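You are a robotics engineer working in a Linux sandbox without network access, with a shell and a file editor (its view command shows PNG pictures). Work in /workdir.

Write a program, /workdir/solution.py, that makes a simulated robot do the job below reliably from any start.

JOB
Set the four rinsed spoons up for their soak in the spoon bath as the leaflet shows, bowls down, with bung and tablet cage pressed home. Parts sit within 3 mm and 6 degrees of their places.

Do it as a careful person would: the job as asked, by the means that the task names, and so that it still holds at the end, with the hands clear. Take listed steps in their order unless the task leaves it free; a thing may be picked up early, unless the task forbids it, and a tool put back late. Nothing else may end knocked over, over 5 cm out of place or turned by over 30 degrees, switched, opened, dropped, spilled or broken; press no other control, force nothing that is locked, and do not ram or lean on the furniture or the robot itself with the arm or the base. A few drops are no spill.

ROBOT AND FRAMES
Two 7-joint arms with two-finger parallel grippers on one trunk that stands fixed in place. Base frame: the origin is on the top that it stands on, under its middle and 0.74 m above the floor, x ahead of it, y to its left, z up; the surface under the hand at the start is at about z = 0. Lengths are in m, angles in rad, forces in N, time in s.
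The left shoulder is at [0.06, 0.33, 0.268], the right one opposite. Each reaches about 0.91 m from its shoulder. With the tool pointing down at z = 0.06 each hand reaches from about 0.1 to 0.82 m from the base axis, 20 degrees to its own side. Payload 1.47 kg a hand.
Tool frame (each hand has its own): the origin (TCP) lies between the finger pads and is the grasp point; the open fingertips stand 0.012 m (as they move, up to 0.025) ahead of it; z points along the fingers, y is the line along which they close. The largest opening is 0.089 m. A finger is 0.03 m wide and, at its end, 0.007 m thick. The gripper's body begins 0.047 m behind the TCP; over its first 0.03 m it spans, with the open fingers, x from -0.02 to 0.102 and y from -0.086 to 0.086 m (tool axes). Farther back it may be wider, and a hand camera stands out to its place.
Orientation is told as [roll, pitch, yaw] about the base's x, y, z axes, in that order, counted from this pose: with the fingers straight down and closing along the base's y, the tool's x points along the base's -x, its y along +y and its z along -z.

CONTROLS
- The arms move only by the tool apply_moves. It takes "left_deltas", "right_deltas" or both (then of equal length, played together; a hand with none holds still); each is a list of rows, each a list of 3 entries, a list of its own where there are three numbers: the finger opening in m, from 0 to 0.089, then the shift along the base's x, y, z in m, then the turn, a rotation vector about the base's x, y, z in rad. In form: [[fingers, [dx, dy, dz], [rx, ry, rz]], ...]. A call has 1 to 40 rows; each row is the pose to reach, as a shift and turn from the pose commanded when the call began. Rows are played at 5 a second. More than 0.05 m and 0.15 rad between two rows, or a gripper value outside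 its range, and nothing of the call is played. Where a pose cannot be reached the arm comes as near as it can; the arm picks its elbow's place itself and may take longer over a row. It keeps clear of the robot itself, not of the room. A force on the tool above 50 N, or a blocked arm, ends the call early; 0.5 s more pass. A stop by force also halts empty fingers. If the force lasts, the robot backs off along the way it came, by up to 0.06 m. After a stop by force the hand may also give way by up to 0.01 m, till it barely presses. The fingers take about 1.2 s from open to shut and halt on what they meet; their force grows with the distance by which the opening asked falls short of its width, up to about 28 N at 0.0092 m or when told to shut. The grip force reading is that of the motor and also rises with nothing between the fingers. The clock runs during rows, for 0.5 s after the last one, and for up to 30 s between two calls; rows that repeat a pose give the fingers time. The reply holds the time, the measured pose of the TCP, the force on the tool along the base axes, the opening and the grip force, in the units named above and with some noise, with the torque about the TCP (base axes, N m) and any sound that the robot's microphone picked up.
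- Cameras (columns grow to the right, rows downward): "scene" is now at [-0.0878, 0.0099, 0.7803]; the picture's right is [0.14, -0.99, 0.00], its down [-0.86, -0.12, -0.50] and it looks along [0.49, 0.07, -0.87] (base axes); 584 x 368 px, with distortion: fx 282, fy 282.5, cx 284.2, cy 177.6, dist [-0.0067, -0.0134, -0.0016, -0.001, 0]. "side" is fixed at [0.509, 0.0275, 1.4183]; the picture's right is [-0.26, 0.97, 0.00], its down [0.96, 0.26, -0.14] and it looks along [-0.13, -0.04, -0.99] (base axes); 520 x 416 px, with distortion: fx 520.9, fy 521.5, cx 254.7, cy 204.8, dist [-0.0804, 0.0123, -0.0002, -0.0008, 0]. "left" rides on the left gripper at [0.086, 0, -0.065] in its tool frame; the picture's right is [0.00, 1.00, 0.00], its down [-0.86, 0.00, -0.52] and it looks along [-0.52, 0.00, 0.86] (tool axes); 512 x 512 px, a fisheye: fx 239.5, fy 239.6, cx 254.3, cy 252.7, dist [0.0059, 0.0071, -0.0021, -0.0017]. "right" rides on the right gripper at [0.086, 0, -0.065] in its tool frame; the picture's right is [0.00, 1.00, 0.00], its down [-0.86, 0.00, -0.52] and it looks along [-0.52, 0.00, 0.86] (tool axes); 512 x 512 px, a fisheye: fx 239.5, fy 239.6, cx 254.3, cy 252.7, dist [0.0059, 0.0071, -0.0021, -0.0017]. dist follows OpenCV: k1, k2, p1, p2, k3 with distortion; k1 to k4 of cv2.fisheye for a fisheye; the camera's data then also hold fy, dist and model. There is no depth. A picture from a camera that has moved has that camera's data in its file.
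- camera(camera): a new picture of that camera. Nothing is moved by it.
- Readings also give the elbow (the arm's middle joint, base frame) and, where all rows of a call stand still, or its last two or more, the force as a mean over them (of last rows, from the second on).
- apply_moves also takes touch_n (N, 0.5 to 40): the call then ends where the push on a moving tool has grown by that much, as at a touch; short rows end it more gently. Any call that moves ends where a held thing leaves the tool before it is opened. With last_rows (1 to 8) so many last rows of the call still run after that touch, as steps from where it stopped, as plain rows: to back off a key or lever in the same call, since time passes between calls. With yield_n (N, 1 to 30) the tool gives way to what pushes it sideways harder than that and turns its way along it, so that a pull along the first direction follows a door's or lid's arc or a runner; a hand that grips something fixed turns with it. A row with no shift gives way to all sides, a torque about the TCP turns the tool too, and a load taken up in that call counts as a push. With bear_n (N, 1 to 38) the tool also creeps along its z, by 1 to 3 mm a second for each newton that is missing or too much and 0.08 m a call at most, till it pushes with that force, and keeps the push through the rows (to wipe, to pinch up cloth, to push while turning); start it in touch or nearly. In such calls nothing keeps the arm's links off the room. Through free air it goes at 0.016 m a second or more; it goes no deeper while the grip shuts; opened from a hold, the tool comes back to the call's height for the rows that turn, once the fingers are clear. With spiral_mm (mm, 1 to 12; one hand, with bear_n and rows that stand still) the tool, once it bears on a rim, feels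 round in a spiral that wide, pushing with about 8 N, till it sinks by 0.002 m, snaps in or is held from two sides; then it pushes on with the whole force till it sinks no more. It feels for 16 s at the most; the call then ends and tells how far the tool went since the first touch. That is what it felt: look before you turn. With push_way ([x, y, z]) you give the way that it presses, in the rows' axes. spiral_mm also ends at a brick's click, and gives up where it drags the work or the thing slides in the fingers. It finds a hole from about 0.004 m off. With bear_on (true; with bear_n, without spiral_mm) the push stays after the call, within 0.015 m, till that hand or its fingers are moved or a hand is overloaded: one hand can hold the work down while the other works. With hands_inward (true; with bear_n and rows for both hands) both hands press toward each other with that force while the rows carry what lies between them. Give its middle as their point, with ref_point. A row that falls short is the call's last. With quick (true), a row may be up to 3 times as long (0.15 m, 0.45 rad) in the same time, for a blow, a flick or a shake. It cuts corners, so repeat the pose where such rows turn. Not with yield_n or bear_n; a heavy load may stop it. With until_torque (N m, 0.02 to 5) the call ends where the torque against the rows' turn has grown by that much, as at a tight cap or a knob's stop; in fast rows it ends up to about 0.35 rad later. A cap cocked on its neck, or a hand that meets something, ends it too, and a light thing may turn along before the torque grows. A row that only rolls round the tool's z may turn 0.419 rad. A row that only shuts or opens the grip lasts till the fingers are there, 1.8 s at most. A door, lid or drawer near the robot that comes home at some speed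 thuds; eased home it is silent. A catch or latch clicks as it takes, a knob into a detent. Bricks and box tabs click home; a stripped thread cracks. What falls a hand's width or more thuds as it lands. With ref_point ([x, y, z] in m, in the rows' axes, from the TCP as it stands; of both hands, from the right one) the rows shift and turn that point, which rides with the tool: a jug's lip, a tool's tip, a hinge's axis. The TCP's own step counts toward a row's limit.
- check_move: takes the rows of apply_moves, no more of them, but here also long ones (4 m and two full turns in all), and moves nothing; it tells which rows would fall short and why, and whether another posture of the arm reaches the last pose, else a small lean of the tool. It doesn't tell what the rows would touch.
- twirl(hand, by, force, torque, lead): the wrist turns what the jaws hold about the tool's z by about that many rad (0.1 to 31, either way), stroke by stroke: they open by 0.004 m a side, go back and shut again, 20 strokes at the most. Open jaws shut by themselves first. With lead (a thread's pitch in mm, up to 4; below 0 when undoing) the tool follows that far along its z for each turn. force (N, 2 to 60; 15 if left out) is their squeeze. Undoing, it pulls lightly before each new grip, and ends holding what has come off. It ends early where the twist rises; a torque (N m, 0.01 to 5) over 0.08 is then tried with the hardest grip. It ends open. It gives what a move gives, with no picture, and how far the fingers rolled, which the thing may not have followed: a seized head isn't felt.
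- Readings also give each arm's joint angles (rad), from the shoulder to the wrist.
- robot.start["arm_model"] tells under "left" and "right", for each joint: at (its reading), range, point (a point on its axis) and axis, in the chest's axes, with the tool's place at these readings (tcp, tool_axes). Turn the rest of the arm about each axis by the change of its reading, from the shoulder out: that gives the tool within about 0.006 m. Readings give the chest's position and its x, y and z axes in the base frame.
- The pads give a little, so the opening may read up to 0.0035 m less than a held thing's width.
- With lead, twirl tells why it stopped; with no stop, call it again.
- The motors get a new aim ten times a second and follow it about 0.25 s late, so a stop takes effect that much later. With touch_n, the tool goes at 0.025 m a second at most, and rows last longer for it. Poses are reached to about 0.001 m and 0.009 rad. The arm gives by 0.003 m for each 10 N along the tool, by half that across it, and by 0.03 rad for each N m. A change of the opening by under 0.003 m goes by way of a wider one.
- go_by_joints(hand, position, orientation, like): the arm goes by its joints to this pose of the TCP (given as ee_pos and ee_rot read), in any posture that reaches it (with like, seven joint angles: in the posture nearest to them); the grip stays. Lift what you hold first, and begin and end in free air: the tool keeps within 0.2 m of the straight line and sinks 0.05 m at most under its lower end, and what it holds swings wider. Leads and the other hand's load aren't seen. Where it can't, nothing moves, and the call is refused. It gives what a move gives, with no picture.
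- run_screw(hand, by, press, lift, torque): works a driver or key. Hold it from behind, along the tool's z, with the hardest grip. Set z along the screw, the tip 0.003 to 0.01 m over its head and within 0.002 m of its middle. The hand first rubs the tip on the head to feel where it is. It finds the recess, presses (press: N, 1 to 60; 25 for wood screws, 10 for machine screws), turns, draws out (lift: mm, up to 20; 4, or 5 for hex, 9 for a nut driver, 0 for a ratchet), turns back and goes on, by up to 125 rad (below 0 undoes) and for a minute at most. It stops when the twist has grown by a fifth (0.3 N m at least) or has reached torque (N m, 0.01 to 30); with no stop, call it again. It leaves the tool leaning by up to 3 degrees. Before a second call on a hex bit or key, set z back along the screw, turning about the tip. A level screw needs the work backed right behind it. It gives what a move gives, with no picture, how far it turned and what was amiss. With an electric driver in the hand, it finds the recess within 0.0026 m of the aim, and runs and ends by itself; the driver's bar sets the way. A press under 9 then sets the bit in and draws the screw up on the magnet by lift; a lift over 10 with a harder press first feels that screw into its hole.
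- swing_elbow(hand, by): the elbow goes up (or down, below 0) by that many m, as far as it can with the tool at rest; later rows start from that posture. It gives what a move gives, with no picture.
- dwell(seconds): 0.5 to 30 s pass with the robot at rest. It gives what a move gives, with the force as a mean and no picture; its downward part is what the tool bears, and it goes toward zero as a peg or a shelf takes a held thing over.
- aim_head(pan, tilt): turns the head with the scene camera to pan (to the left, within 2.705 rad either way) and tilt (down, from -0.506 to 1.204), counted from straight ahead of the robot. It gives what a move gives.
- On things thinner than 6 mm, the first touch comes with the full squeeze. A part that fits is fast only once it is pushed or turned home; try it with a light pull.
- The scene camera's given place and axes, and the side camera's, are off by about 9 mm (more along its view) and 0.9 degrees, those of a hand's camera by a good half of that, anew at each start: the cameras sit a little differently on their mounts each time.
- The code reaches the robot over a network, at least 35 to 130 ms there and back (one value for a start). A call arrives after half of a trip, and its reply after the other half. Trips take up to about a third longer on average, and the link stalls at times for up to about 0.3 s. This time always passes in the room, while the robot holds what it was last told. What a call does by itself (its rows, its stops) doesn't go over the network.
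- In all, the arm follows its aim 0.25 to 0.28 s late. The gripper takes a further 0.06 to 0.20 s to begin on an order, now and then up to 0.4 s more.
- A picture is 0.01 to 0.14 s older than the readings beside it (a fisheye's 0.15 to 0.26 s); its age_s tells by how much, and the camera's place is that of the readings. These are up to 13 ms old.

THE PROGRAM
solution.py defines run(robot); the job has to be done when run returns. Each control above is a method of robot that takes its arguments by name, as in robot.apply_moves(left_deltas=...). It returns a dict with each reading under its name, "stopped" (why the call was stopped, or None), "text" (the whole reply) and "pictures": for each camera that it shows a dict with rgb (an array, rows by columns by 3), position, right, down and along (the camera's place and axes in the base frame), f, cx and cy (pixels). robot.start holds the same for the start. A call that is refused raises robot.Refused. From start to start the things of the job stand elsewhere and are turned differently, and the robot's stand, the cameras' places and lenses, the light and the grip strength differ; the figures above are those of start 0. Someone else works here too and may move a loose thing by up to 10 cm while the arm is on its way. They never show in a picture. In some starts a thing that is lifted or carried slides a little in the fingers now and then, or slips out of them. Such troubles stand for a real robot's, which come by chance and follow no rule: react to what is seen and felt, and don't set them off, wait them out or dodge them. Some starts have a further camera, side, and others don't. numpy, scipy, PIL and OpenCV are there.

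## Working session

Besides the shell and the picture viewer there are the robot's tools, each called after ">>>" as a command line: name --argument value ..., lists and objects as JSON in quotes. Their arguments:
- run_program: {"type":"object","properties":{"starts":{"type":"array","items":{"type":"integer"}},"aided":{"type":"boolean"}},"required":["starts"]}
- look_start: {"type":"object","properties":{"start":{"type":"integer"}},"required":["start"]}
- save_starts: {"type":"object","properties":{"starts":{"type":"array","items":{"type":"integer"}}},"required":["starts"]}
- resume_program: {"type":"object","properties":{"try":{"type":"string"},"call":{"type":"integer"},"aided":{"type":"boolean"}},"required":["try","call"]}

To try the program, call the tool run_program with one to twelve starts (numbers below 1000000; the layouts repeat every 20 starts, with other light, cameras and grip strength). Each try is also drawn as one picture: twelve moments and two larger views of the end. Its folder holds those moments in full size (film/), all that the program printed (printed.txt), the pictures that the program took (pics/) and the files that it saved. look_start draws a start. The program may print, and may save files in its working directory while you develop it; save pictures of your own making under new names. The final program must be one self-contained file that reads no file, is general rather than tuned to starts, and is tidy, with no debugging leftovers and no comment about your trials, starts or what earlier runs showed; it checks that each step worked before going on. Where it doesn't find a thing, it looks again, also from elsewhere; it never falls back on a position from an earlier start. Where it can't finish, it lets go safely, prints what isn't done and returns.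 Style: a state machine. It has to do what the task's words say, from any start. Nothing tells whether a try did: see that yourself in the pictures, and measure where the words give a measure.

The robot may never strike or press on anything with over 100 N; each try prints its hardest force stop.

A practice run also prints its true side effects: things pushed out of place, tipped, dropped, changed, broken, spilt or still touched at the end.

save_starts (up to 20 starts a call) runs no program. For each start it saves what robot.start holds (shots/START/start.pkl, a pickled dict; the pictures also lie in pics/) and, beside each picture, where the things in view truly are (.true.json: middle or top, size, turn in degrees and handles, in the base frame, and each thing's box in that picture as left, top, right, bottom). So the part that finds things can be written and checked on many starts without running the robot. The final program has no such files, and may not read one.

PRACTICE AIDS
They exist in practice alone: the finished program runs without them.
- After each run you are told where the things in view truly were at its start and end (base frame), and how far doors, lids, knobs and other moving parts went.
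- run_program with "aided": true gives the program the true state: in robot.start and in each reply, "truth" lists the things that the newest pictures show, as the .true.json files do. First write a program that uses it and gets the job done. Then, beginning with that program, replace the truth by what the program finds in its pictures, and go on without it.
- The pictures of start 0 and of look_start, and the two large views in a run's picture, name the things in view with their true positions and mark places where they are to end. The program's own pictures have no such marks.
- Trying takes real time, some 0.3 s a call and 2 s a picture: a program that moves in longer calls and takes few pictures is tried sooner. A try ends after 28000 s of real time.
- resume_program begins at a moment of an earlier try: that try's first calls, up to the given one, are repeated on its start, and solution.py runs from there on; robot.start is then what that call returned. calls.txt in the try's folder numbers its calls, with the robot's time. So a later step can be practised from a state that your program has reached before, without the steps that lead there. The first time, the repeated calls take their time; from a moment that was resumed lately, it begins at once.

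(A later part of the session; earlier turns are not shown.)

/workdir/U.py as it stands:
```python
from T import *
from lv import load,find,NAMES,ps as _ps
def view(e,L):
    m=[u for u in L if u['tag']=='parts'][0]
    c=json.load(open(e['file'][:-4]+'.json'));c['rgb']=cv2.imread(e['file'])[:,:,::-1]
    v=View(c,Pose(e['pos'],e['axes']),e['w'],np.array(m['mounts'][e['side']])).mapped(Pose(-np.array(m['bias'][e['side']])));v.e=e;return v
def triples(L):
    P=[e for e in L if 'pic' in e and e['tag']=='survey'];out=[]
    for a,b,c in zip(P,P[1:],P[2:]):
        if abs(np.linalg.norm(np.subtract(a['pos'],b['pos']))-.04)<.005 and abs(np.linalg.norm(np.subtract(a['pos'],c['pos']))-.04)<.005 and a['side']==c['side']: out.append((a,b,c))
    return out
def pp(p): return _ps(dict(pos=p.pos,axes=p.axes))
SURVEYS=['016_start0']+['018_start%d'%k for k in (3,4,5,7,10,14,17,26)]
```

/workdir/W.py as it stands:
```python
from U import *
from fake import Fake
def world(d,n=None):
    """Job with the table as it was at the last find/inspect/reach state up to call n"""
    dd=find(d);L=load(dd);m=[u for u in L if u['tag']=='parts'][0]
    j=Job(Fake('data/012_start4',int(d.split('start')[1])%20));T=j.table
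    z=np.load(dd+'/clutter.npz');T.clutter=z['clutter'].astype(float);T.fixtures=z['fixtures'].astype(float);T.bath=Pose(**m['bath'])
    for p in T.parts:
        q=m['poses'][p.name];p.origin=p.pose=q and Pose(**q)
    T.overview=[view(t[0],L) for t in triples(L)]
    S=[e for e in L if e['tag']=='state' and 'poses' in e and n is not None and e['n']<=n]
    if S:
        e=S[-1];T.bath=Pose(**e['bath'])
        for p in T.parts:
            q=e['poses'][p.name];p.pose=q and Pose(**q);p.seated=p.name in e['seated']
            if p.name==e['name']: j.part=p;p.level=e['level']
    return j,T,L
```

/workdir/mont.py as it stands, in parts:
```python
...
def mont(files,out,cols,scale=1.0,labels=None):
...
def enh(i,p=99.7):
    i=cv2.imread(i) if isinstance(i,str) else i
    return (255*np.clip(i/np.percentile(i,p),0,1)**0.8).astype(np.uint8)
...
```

```bash
cd /workdir; cat src/f_plan.py src/g_table.py
```

```text
# ---------------------------------------------------------------- planning

MIDDLE, MEETING = np.array([0.36, 0.0, 0.0]), np.array([0.36, 0.0, 0.33])
STANDBY, ASIDE = 0.11, 0.14  # how far back from its grasp a hand waits, and how far aside it makes way
DETOUR = 7  # what it costs to set a part down on the way and grip it anew
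PITCHES = (0, 0.2, -0.2, 0.4, -0.38, -0.55, 0.6, 0.9)


def posts(points):
    """The highest point over each small patch of the table, with a post of points under it."""
    points = points[np.argsort(-points[:, 2])]
    tops = points[np.unique((points[:, :2] / (4 * MM)).round(), axis=0, return_index=True)[1]]
    return np.concatenate([tops[tops[:, 2] > drop] - drop * Z for drop in np.arange(0, 0.5, 0.02)])


def fixed_posts(arms):
    """Points on the head's mast, on the columns that carry the arms and along the wall."""
    circle = np.array([heading(angle) for angle in np.arange(0, 2 * np.pi, 0.15)])
    rings = [0.058 * circle + 0.45 * Z, 0.035 * circle + [0.043, 0, 0.45]]
    rings += [radius * circle + [*arm.shoulder[:2], top]
              for arm in arms for radius, top in ((0.062, 0.33), (0.071, 0.015))]
    return posts(np.concatenate([*rings, [[WALL, y, 0.45] for y in np.arange(-0.7, 0.7, 0.015)]]))


def gripper_prisms(opening):
    """The fingers, palm, camera and wrist, and the way they came.

    Each row holds x from, x to, half width, front and margin, in the tool's frame.
    """
    fingers = [(-0.015, 0.015, opening / 2 + out * MM, tip_reach(opening) - up * MM, 0)
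               for up, out in ((0, 8), (15, 11), (35, 17), (45, 33), (56, 44))]
    palm, camera = (-0.02, 0.02, 0.057, -0.047, 4 * MM), (0, 0.11, 0.02, -0.047, 4 * MM)
    wrist = (-0.048, 0.048, 0.057, -0.077, 6 * MM)
    return np.array([*fingers, palm, camera, wrist], np.float32)


def gripper_points(opening):
    """Points on the gripper, in the tool's frame."""
    depths = np.arange(0, 0.07, 0.015)
    return np.array([point for low, high, half, front, _ in gripper_prisms(opening)
                     for point in product(np.linspace(low, high, 7), np.linspace(-half, half, 7), front - depths)])


def clearance(tool, opening, obstacles):
    """The gap between the gripper and the nearest obstacle point, below 0 where they overlap."""
    x, y, z = (~tool)(obstacles).astype(np.float32).T
    near = (np.abs(x - 0.03) < 0.12) & (np.abs(y) < 0.125) & (z < 0.065)
    x, y, z = x[near], np.abs(y[near]), z[near]
    return min(np.max([low - x, x - high, y - half, z - front], 0).min(initial=0.04) - margin
               for low, high, half, front, margin in gripper_prisms(opening))


def lowest(tool, opening):
    """The height of the gripper's lowest corner."""
    low, high, half, front, margin = gripper_prisms(opening).T
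    x, y, z = tool.axes[2]
    return tool.pos[2] + np.min(np.minimum(x * low, x * high) - abs(y) * half + z * front - margin)


def crowding(gap):
    """What it costs to work with so small a gap."""
    return 3 * max(0, 1 - gap / (7 * MM)) ** 2 + max(0, 1 - gap / (20 * MM))


def cheapest(options, *extras, limit=25):
    """Yields the (cost, item) options, the cheapest first; each extra cost is worked out only when needed."""
    queue = [(cost, number, 0, item) for number, (cost, item) in enumerate(options)]
    heapq.heapify(queue)
    while queue and queue[0][0] < limit:
        cost, number, stage, item = heapq.heappop(queue)
        if stage == len(extras):
            yield cost, item
        else:
            heapq.heappush(queue, (cost + extras[stage](item), number, stage + 1, item))


def first(options, count):
    return islice(options, count)


def around(points, centre, radius=0.28):
    return points[norm(points[:, :2] - centre[:2], axis=1) < radius]


@dataclass(eq=False)
class Grasp:
    hold: Pose  # the tool in the part's frame
    width: float
    opening: float
    cost: float
    upright: bool = True
    arm: Arm = None
    sure: bool = True  # whether the fingers shut on the width expected
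    drag: np.ndarray = None  # for shut fingers that only press on the part: the shift by which they draw it


def upright_grasps(part, first_yaw, turns=24, gaps=(9, 5, 3)):
    """The grasps from above in which the part can go into the bath."""
    yaws = first_yaw + np.arange(turns) * 2 * np.pi / turns if part.round else [0, np.pi]
    for (x, tips, width), yaw, pitch, gap in product(part.holds, yaws, PITCHES, gaps):
        axes = tool_axes(yaw, pitch)
        raised = 0 if part.shape is SPOON else max(0, 15 * abs(np.sin(pitch)) + 1.5 - tips)
        tip = x * (heading(yaw) if part.round else X) + (tips + raised) * Z
        cost = (3 if part.round else 5) * abs(pitch) + (0.012 if part.spans_bath else 0.18) * abs(x - part.holds[0][0])
        cost += 0.3 * raised + 0.025 * (9 - gap) ** 2 + 0.2 * abs(tips - part.holds[0][1])
        yield Grasp(Pose(tip * MM, axes).back(tip_reach(width * MM)), width * MM, (width + 2 * gap) * MM, cost)


def pinch_grasps(part, floor):
    """Grasps from above on a part that lies anyhow, to set it down the right way up or to hand it over."""
    axis, points = part.pose.axes[:, 2 if part.round else 0], part.pose(part.shape.cloud)
    floor = max(floor - MM, points[:, 2].min() - 3 * MM)
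    yaws = bearing(axis) + np.arange(0, 6.2, np.pi / (8 if abs(axis[2]) > 0.95 else 2 if part.round else 1))
    for x, yaw in product(part.pinches, yaws):
        frame = Pose(part.pose(part.shape.middle + x * MM * X), turn(yaw * Z))
        section = (~frame)(points)
        section = section[np.abs(section[:, 0]) < 13 * MM]
        sides = [section[side * section[:, 1] > (side * section[:, 1]).max() - MM].mean(0) for side in (1, -1)]
        width = np.ptp(section[:, 1])
        contact = frame(np.mean(sides, 0) * [part.round, 1, 1] - abs(sides[0][2] - sides[1][2]) / 2 * Z)
        ways = list(product(PITCHES, (0, -7 * MM, 7 * MM), [8 * MM]))
        if part.snaps and axis[2] < -0.95:
            ways.append((0, 0, contact[2] - points[:, 2].max() + 7 * MM))
        for (pitch, shift, depth), gap in product(ways, (9 * MM, 4 * MM)):
            tool = Pose(contact, tool_axes(yaw, pitch)).nudged([shift, 0, depth - tip_reach(width), 0, 0, 0])
            raised = max(0, floor - lowest(tool, width))
            if raised * np.cos(pitch) < 6.2 * MM:
                cost = DETOUR + abs(pitch) + 0.1 * (9 + (raised + 2 * abs(shift) - gap) / MM) + 0.015 * abs(x)
                cost += DETOUR * (tool.axes[:, 1] @ axis) ** 2
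                yield Grasp(~part.pose * (tool + raised * Z), width, width + 2 * gap, cost, upright=False)


def presses(part, floor):
    """Costs and poses of the tool, in the part's frame, with the shut fingertips standing on a low stretch of it."""
    cloud, yaws = part.shape.cloud, bearing(part.pose.axes[:, 0]) + np.arange(8) * np.pi / 4
    on_floor = part.pose(cloud)[:, 2].min() < floor + 3 * MM
    for x, yaw, aside in product(part.pinches if on_floor else (), yaws, (0, -9, 9)):
        stretch = cloud[np.abs(cloud[:, 0] - x * MM) < 15 * MM]
        tool = Pose(part.pose(stretch.mean(0)), tool_axes(yaw)) * Pose(aside * MM * X)
        points = (~tool * part.pose)(cloud)
        top = points[(np.abs(points[:, :2]) < [15 * MM, 8 * MM]).all(1), 2].min(initial=1)
        if 0 < tool.pos[2] - top - floor < 0.026:
            yield 0.015 * abs(x) + 0.05 * abs(aside), ~part.pose * tool.back(tip_reach(0) - top)


def drags(points, obstacles):
    """Level shifts that take the points past the obstacles to where there is more room, the best first."""
    everything, low = cKDTree(obstacles[:, :2]), cKDTree(obstacles[obstacles[:, 2] < points[:, 2].max(), :2])

    def room(shift, tree=everything):
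        return distances(tree, (points + shift)[:, :2], 0.05).clip(0, 0.05)

    def rubbing(shift):
        gaps = np.array([room(k * shift, low) for k in np.linspace(0, 1, 16)])
        share = np.mean(gaps.min(0) < gaps[0].clip(0, 5 * MM) - 2.5 * MM)
        return 600 * share * norm(shift) if share < 0.3 else np.inf

    def cost(shift):
        return 10 - 200 * room(0.8 * shift).mean() + 5 * norm(points.mean(0) + shift - MIDDLE) + 5 * norm(shift)

    shifts = [length * heading(angle) for length in (0.04, 0.08, 0.12) for angle in np.arange(24) * np.pi / 12]
    return cheapest([(cost(shift), shift) for shift in shifts if room(shift).mean() > room(0).mean() + 2 * MM], rubbing)


def followed(grasp, part, pose, floor):
    """The grasp carried over to a newly measured pose of the part."""
    if grasp.drag is not None:
        return replace(grasp, hold=Pose(grasp.hold.pos, pose.axes.T @ part.pose.axes @ grasp.hold.axes))
    if grasp.upright:
        return replace(grasp, hold=Pose(axes=pose.axes.T @ part.pose.axes) * grasp.hold) if part.round else grasp
    tool = part.pose * grasp.hold + (pose(part.shape.middle) - part.pose(part.shape.middle))

    def change(other):
        return unlikeness(tool, pose * other.hold) + 30 * abs(other.opening - other.width - grasp.opening + grasp.width)

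    return replace(min(pinch_grasps(replace(part, pose=pose), floor), default=grasp, key=change), arm=grasp.arm)


def unlikeness(pose, other):
    return norm(pose.offset(other) * [30, 30, 30, 1, 1, 1])


def squared(held, width):
    """The held pose of a long part, with its flanks turned flat against the pads."""
    axis = max([*held.axes.T, *-held.axes.T], key=lambda axis: axis[1])
    pivot = Pose((tip_reach(width) - 4 * MM) * Z)
    return pivot * Pose(axes=turn(np.cross(axis, Y))) * ~pivot * held if axis[1] > 0.94 else held


def resting_pitch(part, held):
    """The tool's pitch at which the held part is most nearly upright or level, and what the table leaves wanting."""
    axis = held.axes[:, 2] if part.round else np.cross(Y, held.axes[:, 0]) * np.sign(held.axes[0, 0])
    beyond = wrap(np.arctan2(axis[0], -axis[2]) - 0.3)
    if part.shape is TABLET:
        beyond = wrap(2 * beyond) / 2
    return 0.3 + np.clip(beyond, -0.75, 0.75), max(0, abs(beyond) - 0.75)


def takings(part, giving):
    """The upright grasps that another hand has room for beside this one, the cheapest first."""
    giver, closing = giving.hold(gripper_points(giving.opening)), giving.hold.axes[:, 1]
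    if part.round:
        helps = resting_pitch(part, ~giving.hold)[1] > 0.7
    else:
        helps = np.abs(closing).max() > 0.94 and not (part.unclear and giving.hold.axes[2, 2] < -0.5)
    options = [(grasp.cost, grasp) for grasp in upright_grasps(part, bearing(closing), 2, (9, 5))] if helps else []
    return cheapest(options, lambda grasp: crowding(clearance(grasp.hold, grasp.opening, giver) / 2 - MM), limit=DETOUR)


def meetings(part, giving, taking, obstacles):
    """Poses of the part in the air at which two arms can both grip it, the easiest first."""
    options, grasps = [], (giving, taking)
    offered = np.r_[part.shape.points, giving.hold(gripper_points(giving.width))]
    for yaw, pitch, roll in product(np.arange(12) * np.pi / 6, (0, 0.6, -0.6), np.arange(12) * np.pi / 6):
        pose = Pose(axes=turn(yaw * Z) @ turn(pitch * Y) @ turn(roll * X))
        pose += MEETING - pose((giving.hold.pos + taking.hold.pos) / 2)
        unease = sum(2 + (pose * grasp.hold).axes[:, 2] @ [-0.4, 1.5 * grasp.arm.outward, 0.8] for grasp in grasps)
        options.append((unease, pose))

    def risk(pose):
        standby = (pose * taking.hold).back(STANDBY)
        way = [standby + aside * taking.arm.outward * Y for aside in np.linspace(0, ASIDE, 5)]
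        return crowding(min(*(clearance(tool, taking.opening, pose(offered)) for tool in way),
                            *(clearance(pose * grasp.hold, WIDE, obstacles) for grasp in grasps)) - 0.012)

    def strain(pose):
        return sum(grasp.arm.posture(pose * grasp.hold)[0] for grasp in grasps)

    return cheapest(options, risk, strain, limit=9)


def routes(arm, goal, obstacles, load):
    """Lists of stops that lead the tool and the points of its load over the obstacles, the best first."""
    obstacles = np.where(obstacles[:, 2:] > 0.08, obstacles * [1, 1, 1.35], obstacles)
    tree, start, options = cKDTree(obstacles), arm.aim, []
    open_place = np.array([max(0.34, min(start.pos[0], goal.pos[0])), (start.pos[1] + goal.pos[1]) / 2])
    for extra, detour in product((0, 0.04, 0.08, 0.12, 0.16, 0.2, 0.24, -0.09), (False, True)):
        height = min(max(min(start.pos[2], 0.22), goal.pos[2]) + extra, 0.36)
        stops = [backed(start, height), backed(goal, height)]
        if detour:
            stops[1:1] = [Pose([*open_place, max(height, stop.pos[2])], stop.axes) for stop in stops]
        options.append((3 * abs(extra) + 0.3 * detour, stops))

    def risk(stops):
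        poses = [pose for a, b in zip(stops, stops[1:]) for pose in arm.path(a, b, 0.025)]
        costs = [crowding(min(clearance(pose, arm.width, obstacles), distances(tree, pose(load), 0.04).min()) - 6 * MM)
                 for pose in poses]
        return 0.5 * np.max(costs) + 2 * np.mean(costs)

    best = None
    for cost, stops in cheapest(options, risk, limit=np.inf):
        best = cost if best is None else best
        if cost < best + 3:
            yield [*stops, goal]


# ---------------------------------------------------------------- the table

TABLE = np.array([0.02, -0.56]), np.array([0.74, 0.56])
RELEASE_GAP, LOW = 9 * MM, 0.068


class Table:
    """What is known about the bath, the parts and whatever else stands about."""

    def __init__(self, arms):
        self.parts, self.bath, self.overview = list_parts(), None, []
        self.clutter, self.fixtures = np.zeros((0, 3)), fixed_posts(arms)

    def waiting(self):
        return [part for part in self.parts if not part.seated]

    def others(self, part):
        return [other for other in self.parts if other.pose and other is not part]

    def in_bath(self, pose):
        return np.abs((~self.bath)(pose.pos)[:2]).max() < 0.11

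    def outset(self, points):
        """How far the points lie outside the inner face of the bath's wall."""
        return (np.abs((~self.bath)(points)[:, :2]) - [HALF_BATH, HALF_BATH + 2 * MM]).max(1)

    def floor(self, pose):
        return FLOOR * self.in_bath(pose)

    def obstacles(self, part):
        """Points on everything but the part and what it is to cover."""
        others = [other.pose(other.shape.cloud) for other in self.others(part)
                  if not (other.seated and other.seat == part.seat)]
        return np.concatenate([self.clutter, self.fixtures, self.bath(BATH.points), self.bath(GUIDES), *others])

    def screens(self, part):
        """The other parts in the bath, which may hide something."""
        return [(other.shape, other.pose) for other in self.others(part) if self.in_bath(other.pose)]

    def explained(self, points):
        """Which points lie over the bath, a part or the rack round it."""
        ours = self.outset(points) < 0.04
        for part in self.others(None):
            ours |= cKDTree(part.pose(part.shape.skin)[:, :2]).query(points[:, :2])[0] < (12 if part.round else 27) * MM
        return ours

    def note_clutter(self, clouds):
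        sure, unsure = confirmed(clouds)
        self.clutter = posts(np.r_[sure[~self.explained(sure) | (sure[:, 2] > LOW)], unsure[~self.explained(unsure)]])

    def note(self, part, sighting):
        """Notes where a part lies; the first time, it leaves the clutter and tells where its rack is."""
        part.pose, part.level = part.settled(sighting.pose, sighting.level)
        fallen = not part.level or part.gripped and part.pose.pos[2] > FLOOR + MM
        part.unclear = fallen and part.shape in (SPOON, CAGE)
        if not part.origin:
            part.origin = part.pose
            self.clutter = self.clutter[~self.explained(self.clutter) | (self.clutter[:, 2] > LOW)]
            if part.pose.pos[2] > MM and not part.round:
                self.fixtures = np.r_[self.fixtures, posts(part.pose(part.rack))]

    def chance(self, part, pose):
        """How well it goes with the bath and the other parts that the part should lie like this."""
        points, skin = pose(part.shape.points), pose(part.shape.skin)
        low = self.outset(points[points[:, 2] < 0.042])
        if (low < -4 * MM).any() and ((low > 8 * MM).any() or not part.origin):
            return 0.0
        in_parts = sum(np.mean(within(other.shape.tree, (~other.pose)(skin), 4 * MM)) for other in self.others(part))
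        in_rim = np.mean((np.abs(self.outset(skin) - 4 * MM) < 5 * MM) & (np.abs(skin[:, 2] - 0.05) < 3.5 * MM))
        squash = [1, 1, 0.25]
        in_racks = np.mean(within(cKDTree(self.fixtures * squash), (skin + 13 * MM * Z) * squash, 3.5 * MM))
        return np.clip(1.3 - 2 * in_parts - 7 * in_rim - 1.5 * in_racks, 0, 1)

    def support(self, part, pose, others):
        """How well the pose goes with resting on the table, in the bath, or on one of the other points."""
        points, along = pose(part.shape.cloud), part.shape.cloud[:, 0]
        heights = points[:, 2] - FLOOR * (self.outset(points) < 0)
        gaps = np.minimum(heights, distances(others, points, 0.02) - 3 * MM)
        misfit = max(gaps[along < 25 * MM].min(), gaps[along > -25 * MM].min(), -heights.min())
        return np.interp(misfit, [1.5 * MM, 5 * MM], [1, 0.6])

    def familiar(self, part, pose):
        """How well the pose fits something else that was there from the beginning."""
        origins = [other.origin for other in self.parts if other.origin and other.shape is part.shape]
        if not part.origin or any(part.shape.same_spot(origin, pose) for origin in origins):
            return 0.0
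        views = sorted(self.overview, key=lambda view: norm(view.camera.pos - pose.pos))[:4]
        return fit(part.shape, pose, views, [MM, MM, MM, 0.005, 0.005, 0.005], (2, 1.5))[1]

    def judged(self, part, sightings, views):
        """The sightings fitted to the views and rated, the best first."""
        rated, others = [], cKDTree(self.obstacles(part))
        for sighting in sightings:
            spread = [4 * MM, 4 * MM, 2 * MM, *LEVEL[3:]] if sighting.level else LOOSE
            pose, score = refine(part, sighting.pose, views, spread, self.screens(part), (4, 3, 2, 1.5))
            score -= max(0, self.familiar(part, pose) - 0.25 * score)
            score *= self.chance(part, pose)
            if part.origin:
                score *= self.support(part, pose, others) * part.trust(pose)
            rated.append(replace(sighting, pose=pose, quality=score * sighting.promise))
        return sorted(rated, key=lambda sighting: -sighting.quality)

    def sightings(self, part, chart, views):
        """Places in the chart where the part may lie, the best first."""
        found = []
        for attitudes, yaws, level, likelihood in part.lies():
            places = chart.search(part.shape, part.colour, attitudes, yaws, 40)
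            possible = (place for place in places if self.chance(part, place[0]) > 0.3)
            found += [(pose, level, agreement, likelihood / part.typical) for pose, agreement in first(possible, 6)]

        def shared(pose):
            """The chart tells where a comb or the bar is, but not which way up."""
            return max(agreement for other, _, agreement, _ in found if part.shape.same_spot(other, pose))

        return self.judged(part, [Sighting(pose, level, weight * (shared(pose) if part.spans_bath else agreement))
                                  for pose, level, agreement, weight in found], views)

    def track_bath(self, views, screens):
        """Brings the pose of the bath and of what is in it up to date; returns whether it was seen."""
        spread = [5 * MM, 5 * MM, 0.7 * MM, 0.001, 0.001, 0.03]
        pose, score = fit(MARKED_BATH, self.bath, views, spread, (7, 4, 2.5, 1.5), screens)
        if score < 0.45:
            guess = find_bath(views[-1:], self.bath.pos - 0.14, self.bath.pos + 0.14)[0] or self.bath
            pose, score = fit(MARKED_BATH, nearest_turn(guess, self.bath), views[-1:], spread, (4, 2.5, 1.5))
        if score < 0.4:
            return False
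        for part in self.parts:
            if part.seated:
                part.pose = pose * ~self.bath * part.pose
        self.bath = pose
        return True

    def check(self, part, views):
        """Notes by sight whether the part sits where it should."""
        seat = part.nearest_seat(self.bath)
        part.pose, score = refine(part, seat, views, LEVEL, self.screens(part))
        offset = seat.offset(part.pose)
        part.level = True
        near = norm(offset[:3]) < (4 if part.spans_bath else 2.5) * MM and (part.round or abs(offset[5]) < 0.08)
        part.seated = part.snaps or (score > 0.2 and near)

    def seats(self, part, grasp):
        """The part's seats that suit the grasp, with what each costs, the cheapest first."""
        arm, hold, obstacles = grasp.arm, grasp.hold, around(self.obstacles(part), self.bath.pos)
        options = [(0.05 * abs(arm.twist(seat * hold) - arm.twist(arm.tool)), seat)
                   for seat in part.seats(self.bath) if lowest(seat * hold, grasp.width) > FLOOR]
        return cheapest(options,
                        lambda seat: crowding(clearance(seat * hold, grasp.width + RELEASE_GAP, obstacles) + 2 * MM),
                        lambda seat: arm.posture(seat * hold)[0], limit=DETOUR * max(2, part.tries / 2))

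    def seating_cost(self, part, grasp):
        return next(self.seats(part, grasp), [DETOUR * max(2, part.tries / 2)])[0] / 2

    def gap(self, part, grasp):
        return clearance(part.pose * grasp.hold, grasp.opening, around(self.obstacles(part), part.pose.pos))

    def priced(self, part, arms, grasps, sequel):
        """The grasps by either arm with what each costs, counting what has to follow, the cheapest first."""
        pose, obstacles = part.pose, around(self.obstacles(part), part.pose.pos)

        def effort(grasp):
            tool, failed = pose * grasp.hold, [old for arm, old in part.failed if arm is grasp.arm]
            repeats = sum(0.3 + 2 * np.exp(-4 * unlikeness(tool, old) ** 2) for old in failed)
            return repeats + 3 * max(0, -grasp.arm.outward * tool.pos[1]) + 20 * tool.axes[2, 1] ** 2

        def cramped(grasp):
            return crowding(clearance(pose * grasp.hold, grasp.opening, obstacles))

        def hidden(grasp):
            eye = (~self.bath * pose * grasp.hold).back(STANDBY)(CAMERA_PLACE)
            return 3 * np.mean(BATH.hides(eye, (~self.bath * pose)(part.shape.skin[:30]))) ** 2

        def strain(grasp):
            return max(grasp.arm.posture((pose * grasp.hold).back(back))[0] for back in (0, STANDBY))

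        options = [(grasp.cost, replace(grasp, arm=arm)) for grasp in grasps for arm in arms]
        return cheapest(options, effort, cramped, hidden, strain, sequel, limit=35)

    def grasps(self, part, arms):
        """The ways to take hold of the part, the cheapest first."""
        pose, floor = part.pose, self.floor(part.pose)
        grasps = [] if part.round and part.level else list(pinch_grasps(part, floor))
        if part.level or not part.round:
            column = min(arms, key=lambda arm: norm(arm.shoulder - pose.pos)).shoulder
            grasps += [grasp for grasp in upright_grasps(part, bearing((~pose)(column)))
                       if (pose * grasp.hold).axes[2, 2] < -0.55
                       and lowest(pose * grasp.hold, grasp.opening) > floor - 1.5 * MM]

        def sequel(grasp):
            if grasp.upright:
                return self.seating_cost(part, grasp)
            unturned = 6 * resting_pitch(part, ~grasp.hold)[1] if part.round else DETOUR
            return min(unturned, next(takings(part, grasp), [np.inf])[0])

        return self.priced(part, arms, grasps, sequel)

    def slides(self, part, arms):
        """The ways to draw the part into the open under the fingertips, the cheapest first."""
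        obstacles, holds = around(self.obstacles(part), part.pose.pos, 0.35), list(presses(part, self.floor(part.pose)))
        shifts = first(drags(part.pose(some(part.shape.cloud, 80)), obstacles), 8)
        grasps = [Grasp(hold, 0, 0, cost + extra, upright=False, drag=shift)
                  for cost, shift in shifts for extra, hold in holds]

        def sequel(grasp):
            way = [part.pose * grasp.hold + k * grasp.drag for k in np.linspace(0, 1, 9)]
            gap = min(clearance(tool, 0, obstacles) for tool in way)
            return crowding(gap) + grasp.arm.posture(way[-1])[0] if gap > 0 else np.inf

        return self.priced(part, arms, grasps, sequel)

    def free_places(self, part, grasp, held):
        """Poses of the tool at which the held part comes to rest on the open table, the best first."""
        arm, obstacles, options = grasp.arm, self.obstacles(part), []
        points, tree, (pitch, _) = held(part.shape.points), cKDTree(obstacles[:, :2]), resting_pitch(part, held)
        grid = np.array(list(product(np.arange(0.18, 0.58, 0.02), np.arange(-0.39, 0.4, 0.03), [0])))
        grid = grid[np.abs((~self.bath)(grid)[:, :2]).max(1) > 0.13]
        for yaw in np.arange(12) * np.pi / 6:
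            tool = Pose(axes=tool_axes(yaw, pitch))
            tool += -min(tool(points)[:, 2].min(), lowest(tool, grasp.width) - MM) * Z
            room = distances(tree, (grid[:, None] + tool(some(points, 30)))[..., :2], 0.08).min(1)
            for place, gap in zip(grid[room > 0.012], room[room > 0.012]):
                cost = 2 * crowding(gap / 4) + 3 * norm(place - MIDDLE) + 0.2 * abs(arm.twist(tool + place))
                options.append((cost, tool + place))
        return cheapest(options, lambda tool: crowding(clearance(tool, grasp.opening, around(obstacles, tool.pos))),
                        lambda tool: arm.posture(tool)[0])
```

```bash
cd /workdir; cat C.py mont.py t_cage.py t_end.py; ls data/035_start166 data/035_start166/pics | head -40; cat data/035_start166/printed.txt
```

```text
"""views from a clean run's pictures (no log)"""
from U import *
import glob
CAM=Pose(CAMERA_PLACE,np.array([[0,1,0],[-0.857,0,-0.515],[-0.515,0,0.857]]).T)
class Run:
    def __init__(s,d):
        s.d='data/'+d+'/pics/';s.fs=[f for f in sorted(glob.glob(s.d+'*.png'),key=lambda f:int(f.split('/')[-1].split('_')[0])) if '/000_' not in f]
        s.ns=[int(f.split('/')[-1].split('_')[0]) for f in s.fs]
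        s.mount={k:np.zeros(6) for k in('left','right')};s.bias={k:np.zeros(3) for k in s.mount}
    def view(s,n,w=WIDE):
        f=s.fs[s.ns.index(n)];side=f.split('_')[-1][:-4]
        c=json.load(open(f[:-4]+'.json'));c['rgb']=cv2.imread(f)[:,:,::-1]
        cam=Pose(c['position'],np.array([c[k] for k in('right','down','along')]).T)
        return View(c,cam*~CAM,w,s.mount[side]).mapped(Pose(-s.bias[side]))
    def cal(s,sides=('left','right')):
        for side in sides:
            o=16*(side=='right');vs=[s.view(s.ns[o+i]) for i in(0,3,6,9,12,13,14,15)]
            g,_=max((find_bath([v],(0.1,-0.25),(0.55,0.25),rough=True) for v in vs[:4]),key=lambda f:f[1])
            b,sc=calibrate(vs,g);s.bias[side]=b.pos[2]*Z;s.bath=b+-s.bias[side]
        return s
import cv2,numpy as np,sys
def mont(files,out,cols,scale=1.0,labels=None):
    ims=[cv2.imread(f) if isinstance(f,str) else f for f in files]
    ims=[cv2.resize(i,None,fx=scale,fy=scale,interpolation=cv2.INTER_CUBIC if scale>1 else cv2.INTER_AREA) for i in ims]
    h=max(i.shape[0] for i in ims);w=max(i.shape[1] for i in ims)
    rows=(len(ims)+cols-1)//cols
    M=np.zeros((rows*h,cols*w,3),np.uint8)
    for k,i in enumerate(ims):
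        r,c=divmod(k,cols);M[r*h:r*h+i.shape[0],c*w:c*w+i.shape[1]]=i
        if labels: cv2.putText(M,str(labels[k]),(c*w+4,r*h+18),0,0.6,(0,255,255),2)
    cv2.imwrite(out,M)
def enh(i,p=99.7):
    i=cv2.imread(i) if isinstance(i,str) else i
    return (255*np.clip(i/np.percentile(i,p),0,1)**0.8).astype(np.uint8)
def grid(im,res,c0,sg=(1,-1),step=0.01,col=(0,0,255),lab=1):
    h,w=im.shape[:2];o=im.copy()
    for ax,n in ((0,w),(1,h)):
        lo,hi=sorted((c0[ax]-n/2*res,c0[ax]+n/2*res))
        for k in range(int(np.ceil(lo/step)),int(hi/step)+1):
            q=int(round(n/2+sg[ax]*(k*step-c0[ax])/res))
            cv2.line(o,(q,0) if ax==0 else (0,q),(q,h) if ax==0 else (w,q),col,1)
            if k%lab==0: cv2.putText(im,f'{k*step*1000:.0f}',(q+1,12) if ax==0 else (1,q-2),0,0.4,(0,255,255),1)
    return cv2.addWeighted(im,0.7,o,0.3,0)
from W import *
def slots(pose,views,z):
    grid=np.array([[[x,y,z] for x in np.arange(-3,4)*3.25] for y in range(-6,7,3)])*MM
    poses=[pose.nudged([0,0,0,0,0,yaw]) for yaw in np.radians(np.arange(0,180,1.5))]
    points=np.array([p(grid) for p in poses]).reshape(-1,7,3);stripes=np.array([1,-2,2,-2,2,-2,1])/6
    C=np.array([(tone(v.colours(v.pixels(points)))[...,0]@stripes).reshape(len(poses),-1).mean(1) for v in views if v.shows(pose(grid[2])).all()] or [np.zeros(len(poses))])
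    b=np.argmax(C.sum(0));return C[:,b]
ims=[]
for d in sorted(glob.glob('data/02*')):
    L=load(d);P=[]
    for e in L:
        if e['tag']=='state' and e['state'] in('find','reach','release','align'): P=[];st=e['state']
        if 'pic' in e: P.append(e)
        if e['part']!='tablet cage' or not P: continue
        if e['tag']=='judged' and e['views']>3: pose=Pose(**e['found'][0][1]);Q=P[-e['views']:]
        elif e['tag']=='refine' and e['name']==e['part'] and (st=='reach' and len(P)==2) and '14' in d: pose=Pose(**e['pose']);Q=P
        else: continue
        ts=[u for u in P[-1]['truth'] if u['name']=='tablet cage']
        if not ts: continue
        V=[view(q,L) for q in Q];c=pose(CAGE.middle)
        if np.linalg.norm(c-ts[0]['centre'])>.01: continue
        f=0 if c[2]<0.012 else .006
        up=Pose([c[0],c[1],f]);dn=Pose([c[0],c[1],f+.017],turn(np.pi*X))
        (up,a),(dn,b)=[fit(CAGE,p,V,[3*MM,3*MM,MM,.003,.003,.03],(4,3,2,1.5)) for p in(up,dn)]
        print(d[9:],P[-1]['n'],st,ts[0]['tilt'],f'{a:.2f} {b:.2f}',(100*slots(up,V,17)).round(),(100*slots(dn,V,15)).round())
        if len(ims)<24 and len(V)>3 and (ts[0]['tilt']==0 or len(ims)<12):
            for v in V[:6]:
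                u=v.pixels(c).astype(int);ims.append(cv2.resize(cv2.getRectSubPix(enh(np.ascontiguousarray(v.rgb[:,:,::-1])),(70,70),tuple(map(float,u))),(210,210),interpolation=cv2.INTER_CUBIC))
cv2.imwrite('pics/a.png',np.vstack([np.hstack(ims[i:i+6]) for i in range(0,len(ims)-5,6)]))
import numpy as np
# bath; tablet, blue, white comb, bar, white, brown, brown, red, bung, cage  (x, y in mm, yaw)
R={152:"338 10 8;293 -13 0;333 44 8;349 -54 8;341 -5 8;269 -2 98;361 14 99;315 8 99;408 20 98;386 27 0;293 -13 -172",
153:"283 11 -87;265 57 0;317 13 93;217 9 -87;267 10 -87;279 82 2;284 -12 2;282 35 2;286 -58 2;294 -39 0;265 58 92",
154:"344 46 -92;329 95 0;378 44 -92;278 49 -92;327 47 -92;346 117 -2;343 23 -2;346 70 -2;341 -24 -2;351 -4 0;329 95 -92",
155:"318 -35 -17;nan nan 0;327 -3 -17;299 -98 -17;313 -51 -17;251 -15 74;341 -41 73;295 -28 74;384 -55 73;369 -41 0;268 -37 -16",
156:"259 24 -174;306 46 0;263 -9 7;253 90 -174;258 40 6;329 33 -84;236 23 -83;282 27 -84;189 16 -83;210 10 0;305 46 -173",
157:"265 32 -87;246 79 0;299 33 -87;199 29 -87;249 32 -87;261 102 3;266 8 3;264 55 3;268 -38 3;276 -18 0;246 79 93",
158:"220 6 98;242 -38 0;187 1 -82;285 16 -82;235 8 -82;230 -64 -172;217 30 -172;223 -16 -172;210 75 -172;204 54 0;242 -39 -83",
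159:"327 2 98;350 -42 0;293 -2 98;392 11 -82;342 5 -82;337 -69 -173;324 24 -172;331 -22 -172;318 72 -173;311 51 0;350 -43 -82",
160:"281 22 -107;280 72 0;313 12 -107;218 41 -107;265 26 -107;301 88 -17;275 -2 -17;288 43 -17;261 -46 -17;275 -28 0;280 73 73",
162:"233 66 95;254 20 0;199 63 -85;299 72 -86;250 67 -86;240 -3 -175;232 90 -175;236 42 -176;228 136 -175;220 115 0;253 20 96",
163:"248 31 -92;235 80 0;282 30 -92;183 33 -92;232 31 -92;250 102 -2;248 8 -2;249 56 -2;247 -40 -2;256 -19 0;234 80 -91",
167:"240 35 -83;219 81 0;274 39 -83;175 27 -83;224 33 -83;231 106 7;244 11 7;239 59 7;249 -35 7;255 -14 0;219 80 -82"}
S=[(-48.1,-16.05,None),(0,34,0),(0,-66,0),(0,-16,0),(-70.5,0,90),(23.5,0,90),(-23.5,0,90),(70.5,0,90),(50.4,9.05,None),(-48.1,-16.05,0)]
for n,s in R.items():
    a=np.array([[float(v) for v in p.split()] for p in s.split(';')]);t=np.radians(a[0,2]);M=np.array([[np.cos(t),-np.sin(t)],[np.sin(t),np.cos(t)]])
    d=[np.linalg.norm((p[:2]-a[0,:2])@M-q[:2]) for p,q in zip(a[1:],S)]
    y=[abs((p[2]-a[0,2]-q[2]+(m:=180 if q[2] else 90))%(2*m)-m) for p,q in zip(a[1:],S) if q[2] is not None]
    print(n,np.round(d,1),'max mm',round(np.nanmax(d),1),'max deg',max(y))
data/035_start166:
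calls.txt
film
film.png
pics
printed.txt
solution.py

data/035_start166/pics:
000_left.json
000_left.png
000_right.json
000_right.png
000_scene.json
000_scene.png
000_side.json
000_side.png
005_left.json
005_left.png
008_left.json
008_left.png
011_left.json
011_left.png
015_left.json
015_left.png
018_left.json
018_left.png
022_left.json
022_left.png
025_left.json
025_left.png
029_left.json
029_left.png
032_left.json
032_left.png
036_left.json
036_left.png
039_left.json
039_left.png
043_left.json
Done: all parts are in the bath.
```

```bash
cd /workdir; cat U.py; ls data/035_start166/pics | grep png | sed -n 36,60p | tr '\n' ' '; echo; ls data/035_start178/pics | grep png | sed -n 36,75p | tr '\n' ' '; echo; sed -n 150,215p data/035_start166/calls.txt | cut -c1-200
```

```text
from T import *
from lv import load,find,NAMES,ps as _ps
def view(e,L):
    m=[u for u in L if u['tag']=='parts'][0]
    c=json.load(open(e['file'][:-4]+'.json'));c['rgb']=cv2.imread(e['file'])[:,:,::-1]
    v=View(c,Pose(e['pos'],e['axes']),e['w'],np.array(m['mounts'][e['side']])).mapped(Pose(-np.array(m['bias'][e['side']])));v.e=e;return v
def triples(L):
    P=[e for e in L if 'pic' in e and e['tag']=='survey'];out=[]
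    for a,b,c in zip(P,P[1:],P[2:]):
        if abs(np.linalg.norm(np.subtract(a['pos'],b['pos']))-.04)<.005 and abs(np.linalg.norm(np.subtract(a['pos'],c['pos']))-.04)<.005 and a['side']==c['side']: out.append((a,b,c))
    return out
def pp(p): return _ps(dict(pos=p.pos,axes=p.axes))
SURVEYS=['016_start0']+['018_start%d'%k for k in (3,4,5,7,10,14,17,26)]
118_right.png 130_right.png 134_right.png 146_right.png 149_right.png 159_right.png 169_right.png 172_right.png 184_right.png 187_right.png 196_right.png 207_left.png 211_left.png 223_left.png 226_left.png 235_left.png 243_left.png 246_left.png 258_left.png 261_left.png 277_left.png 285_left.png 288_left.png 299_left.png 302_left.png 
117_right.png 129_right.png 133_right.png 152_left.png 155_left.png 158_left.png 166_left.png 172_left.png 179_left.png 193_left.png 197_left.png 200_left.png 211_right.png 214_right.png 226_right.png 229_right.png 238_right.png 246_right.png 250_right.png 260_right.png 264_right.png 272_right.png 283_left.png 286_left.png 297_left.png 300_left.png 309_left.png 317_left.png 320_left.png 332_left.png 335_left.png 350_left.png 358_left.png 362_left.png 372_left.png 375_left.png 390_left.png 401_right.png 404_right.png 423_right.png 
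150 213.2 s apply_moves
151 214.0 s apply_moves
152 215.8 s apply_moves
153 215.9 s check_move
154 216.1 s check_move
155 218.3 s apply_moves
156 219.4 s dwell
157 219.5 s camera
158 221.2 s apply_moves
159 222.3 s dwell
160 222.5 s camera
161 224.0 s apply_moves
162 226.1 s apply_moves
163 227.6 s apply_moves
164 229.7 s apply_moves
165 231.7 s apply_moves
166 233.0 s apply_moves
167 234.2 s dwell
168 234.3 s camera
169 236.5 s apply_moves
170 241.6 s go_by_joints
171 241.7 s check_move
172 241.8 s check_move
173 241.9 s check_move
174 242.1 s check_move
175 244.9 s apply_moves
176 246.3 s apply_moves
177 247.4 s dwell
178 247.6 s camera
179 251.4 s apply_moves
180 252.5 s dwell
181 252.6 s camera
182 253.5 s apply_moves
183 256.5 s apply_moves
184 257.4 s apply_moves
185 258.8 s apply_moves
186 259.6 s apply_moves
187 261.5 s apply_moves
188 261.6 s check_move
189 261.7 s check_move
190 265.9 s apply_moves
191 267.0 s dwell
192 267.1 s camera
193 268.8 s apply_moves
194 269.9 s dwell
195 270.3 s camera
196 271.7 s apply_moves
197 273.7 s apply_moves
198 275.7 s apply_moves
199 277.5 s apply_moves
200 279.8 s apply_moves
201 280.6 s apply_moves
202 281.7 s dwell
203 281.9 s camera
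204 282.2 s check_move
205 282.3 s check_move
206 282.4 s check_move
207 282.6 s check_move
208 285.4 s apply_moves
209 286.3 s apply_moves
210 287.4 s dwell
211 287.5 s camera
212 290.8 s apply_moves
213 291.9 s dwell
214 292.0 s camera
215 292.9 s apply_moves
```

```bash
cd /workdir; python3 -c "
from mont import *
a=[f'data/035_start166/pics/{n}_left.png' for n in (207,211,223,226,235)]
b=[f'data/035_start178/pics/{n}_left.png' for n in (283,286,297,300,309)]
mont([enh(f)[150:450,110:410] for f in a+b],'pics/a.png',5,1.3,[f[-12:-9] for f in a+b])
"
```

```text
(no output)
```

View /workdir/pics/a.png

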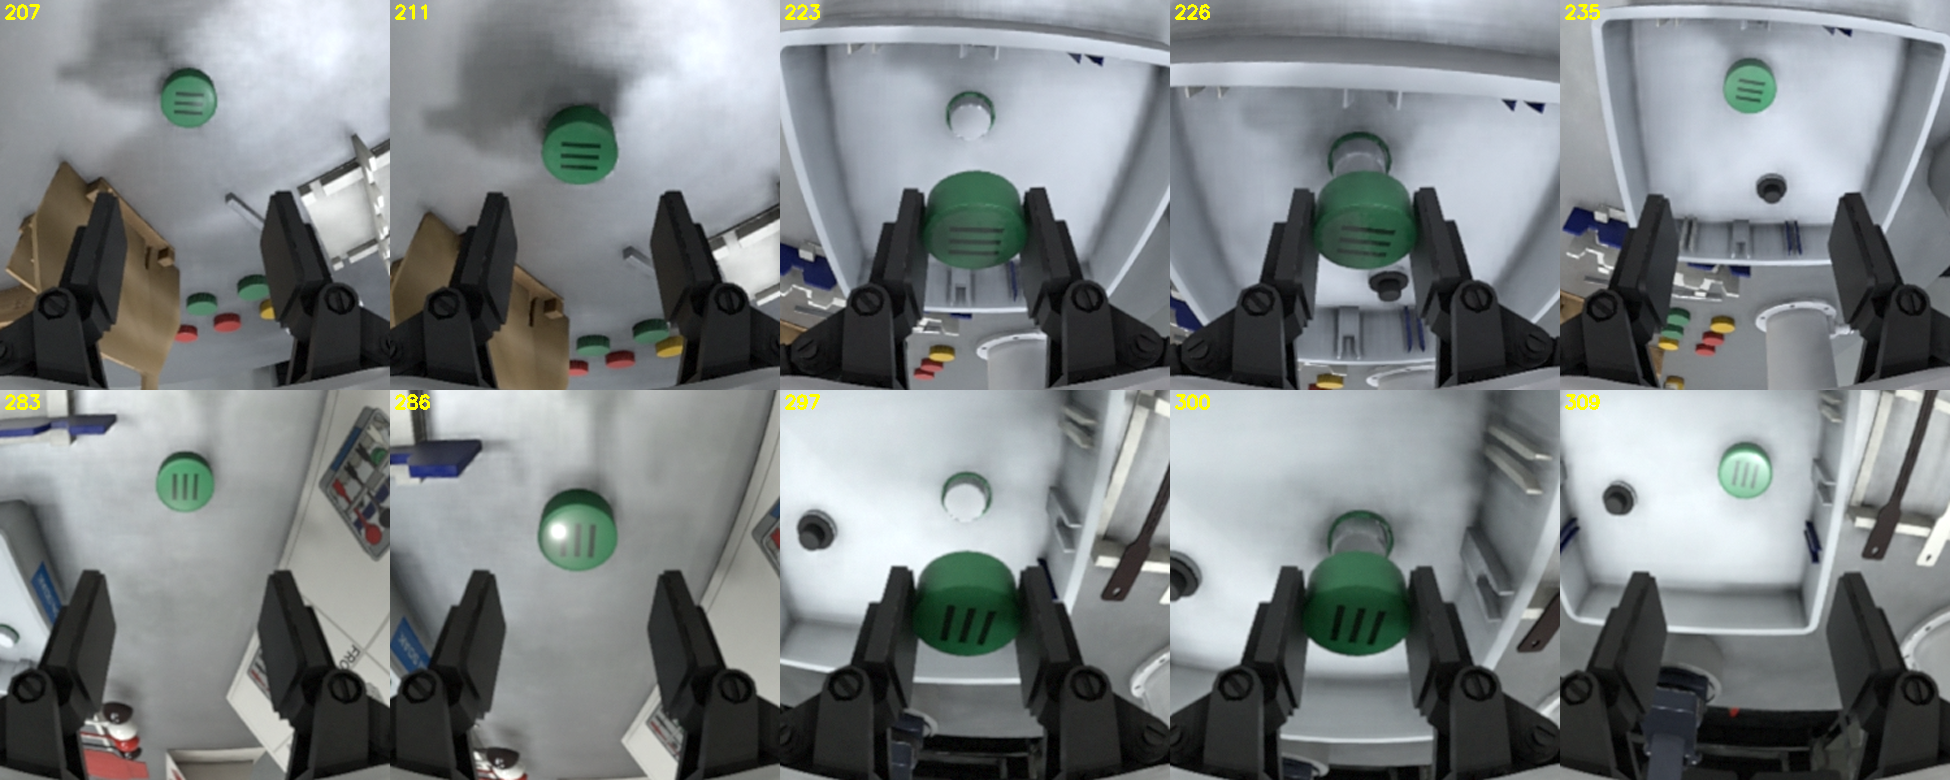

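```bash
cd /workdir; cat data/035_start165/printed.txt; ls data/035_start165/pics | grep png | sort -n | sed -n 37,300p | tr '\n' ' '; python3 -c "
from mont import *
import glob
fs=sorted(glob.glob('data/035_start165/pics/*.png'),key=lambda f:int(f.split('/')[-1].split('_')[0]))[36:]
print(len(fs))
mont([enh(f) for f in fs[:96]],'pics/a.png',12,0.32,[f.split('/')[-1][:-4][:6] for f in fs[:96]])
if len(fs)>96: mont([enh(f) for f in fs[96:]],'pics/b.png',12,0.32,[f.split('/')[-1][:-4][:6] for f in fs[96:]])
"
```

```text
Done: all parts are in the bath.
129_left.png 133_left.png 145_left.png 148_left.png 157_left.png 166_left.png 169_left.png 181_left.png 185_left.png 194_left.png 202_left.png 205_left.png 217_left.png 220_left.png 229_left.png 246_right.png 249_right.png 297_right.png 301_right.png 336_right.png 340_right.png 350_right.png 353_right.png 369_right.png 377_right.png 380_right.png 419_left.png 423_left.png 426_left.png 433_left.png 440_left.png 449_left.png 459_right.png 462_right.png 499_left.png 502_left.png 505_left.png 513_left.png 520_left.png 528_left.png 539_right.png 542_right.png 579_left.png 582_left.png 585_left.png 592_left.png 597_left.png 605_left.png 616_right.png 619_right.png 655_left.png 658_left.png 661_left.png 668_left.png 673_left.png 680_left.png 690_right.png 693_right.png 730_left.png 733_left.png 736_left.png 743_left.png 750_left.png 757_left.png 767_right.png 770_right.png 807_left.png 810_left.png 813_left.png 820_left.png 827_left.png 834_left.png 844_right.png 847_right.png 885_left.png 888_left.png 891_left.png 898_left.png 905_left.png 912_left.png 922_right.png 925_right.png 961_left.png 964_left.png 967_left.png 973_left.png 981_left.png 988_left.png 998_right.png 1001_right.png 1038_left.png 1041_left.png 1044_left.png 1050_left.png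 1055_left.png 1062_left.png 1073_right.png 1076_right.png 1113_left.png 1116_left.png 1119_left.png 1126_left.png 1133_left.png 1140_left.png 1150_right.png 1153_right.png 1190_left.png 1193_left.png 1196_left.png 1202_left.png 1210_left.png 1217_left.png 1227_right.png 1230_right.png 1258_right.png 1261_right.png 1275_right.png 1286_right.png 1289_right.png 1299_right.png 1302_right.png 1311_right.png 1319_right.png 1322_right.png 1335_right.png 1338_right.png 1346_right.png 1354_right.png 1357_right.png 1367_right.png 1370_right.png 1378_right.png 1385_right.png 1388_right.png 1400_right.png 1403_right.png 1411_right.png 1419_left.png 1422_left.png 1425_left.png 1434_left.png 1437_left.png 1447_left.png 1450_left.png 1462_left.png 1465_left.png 1480_left.png 1488_left.png 1491_left.png 1494_left.png 150
```

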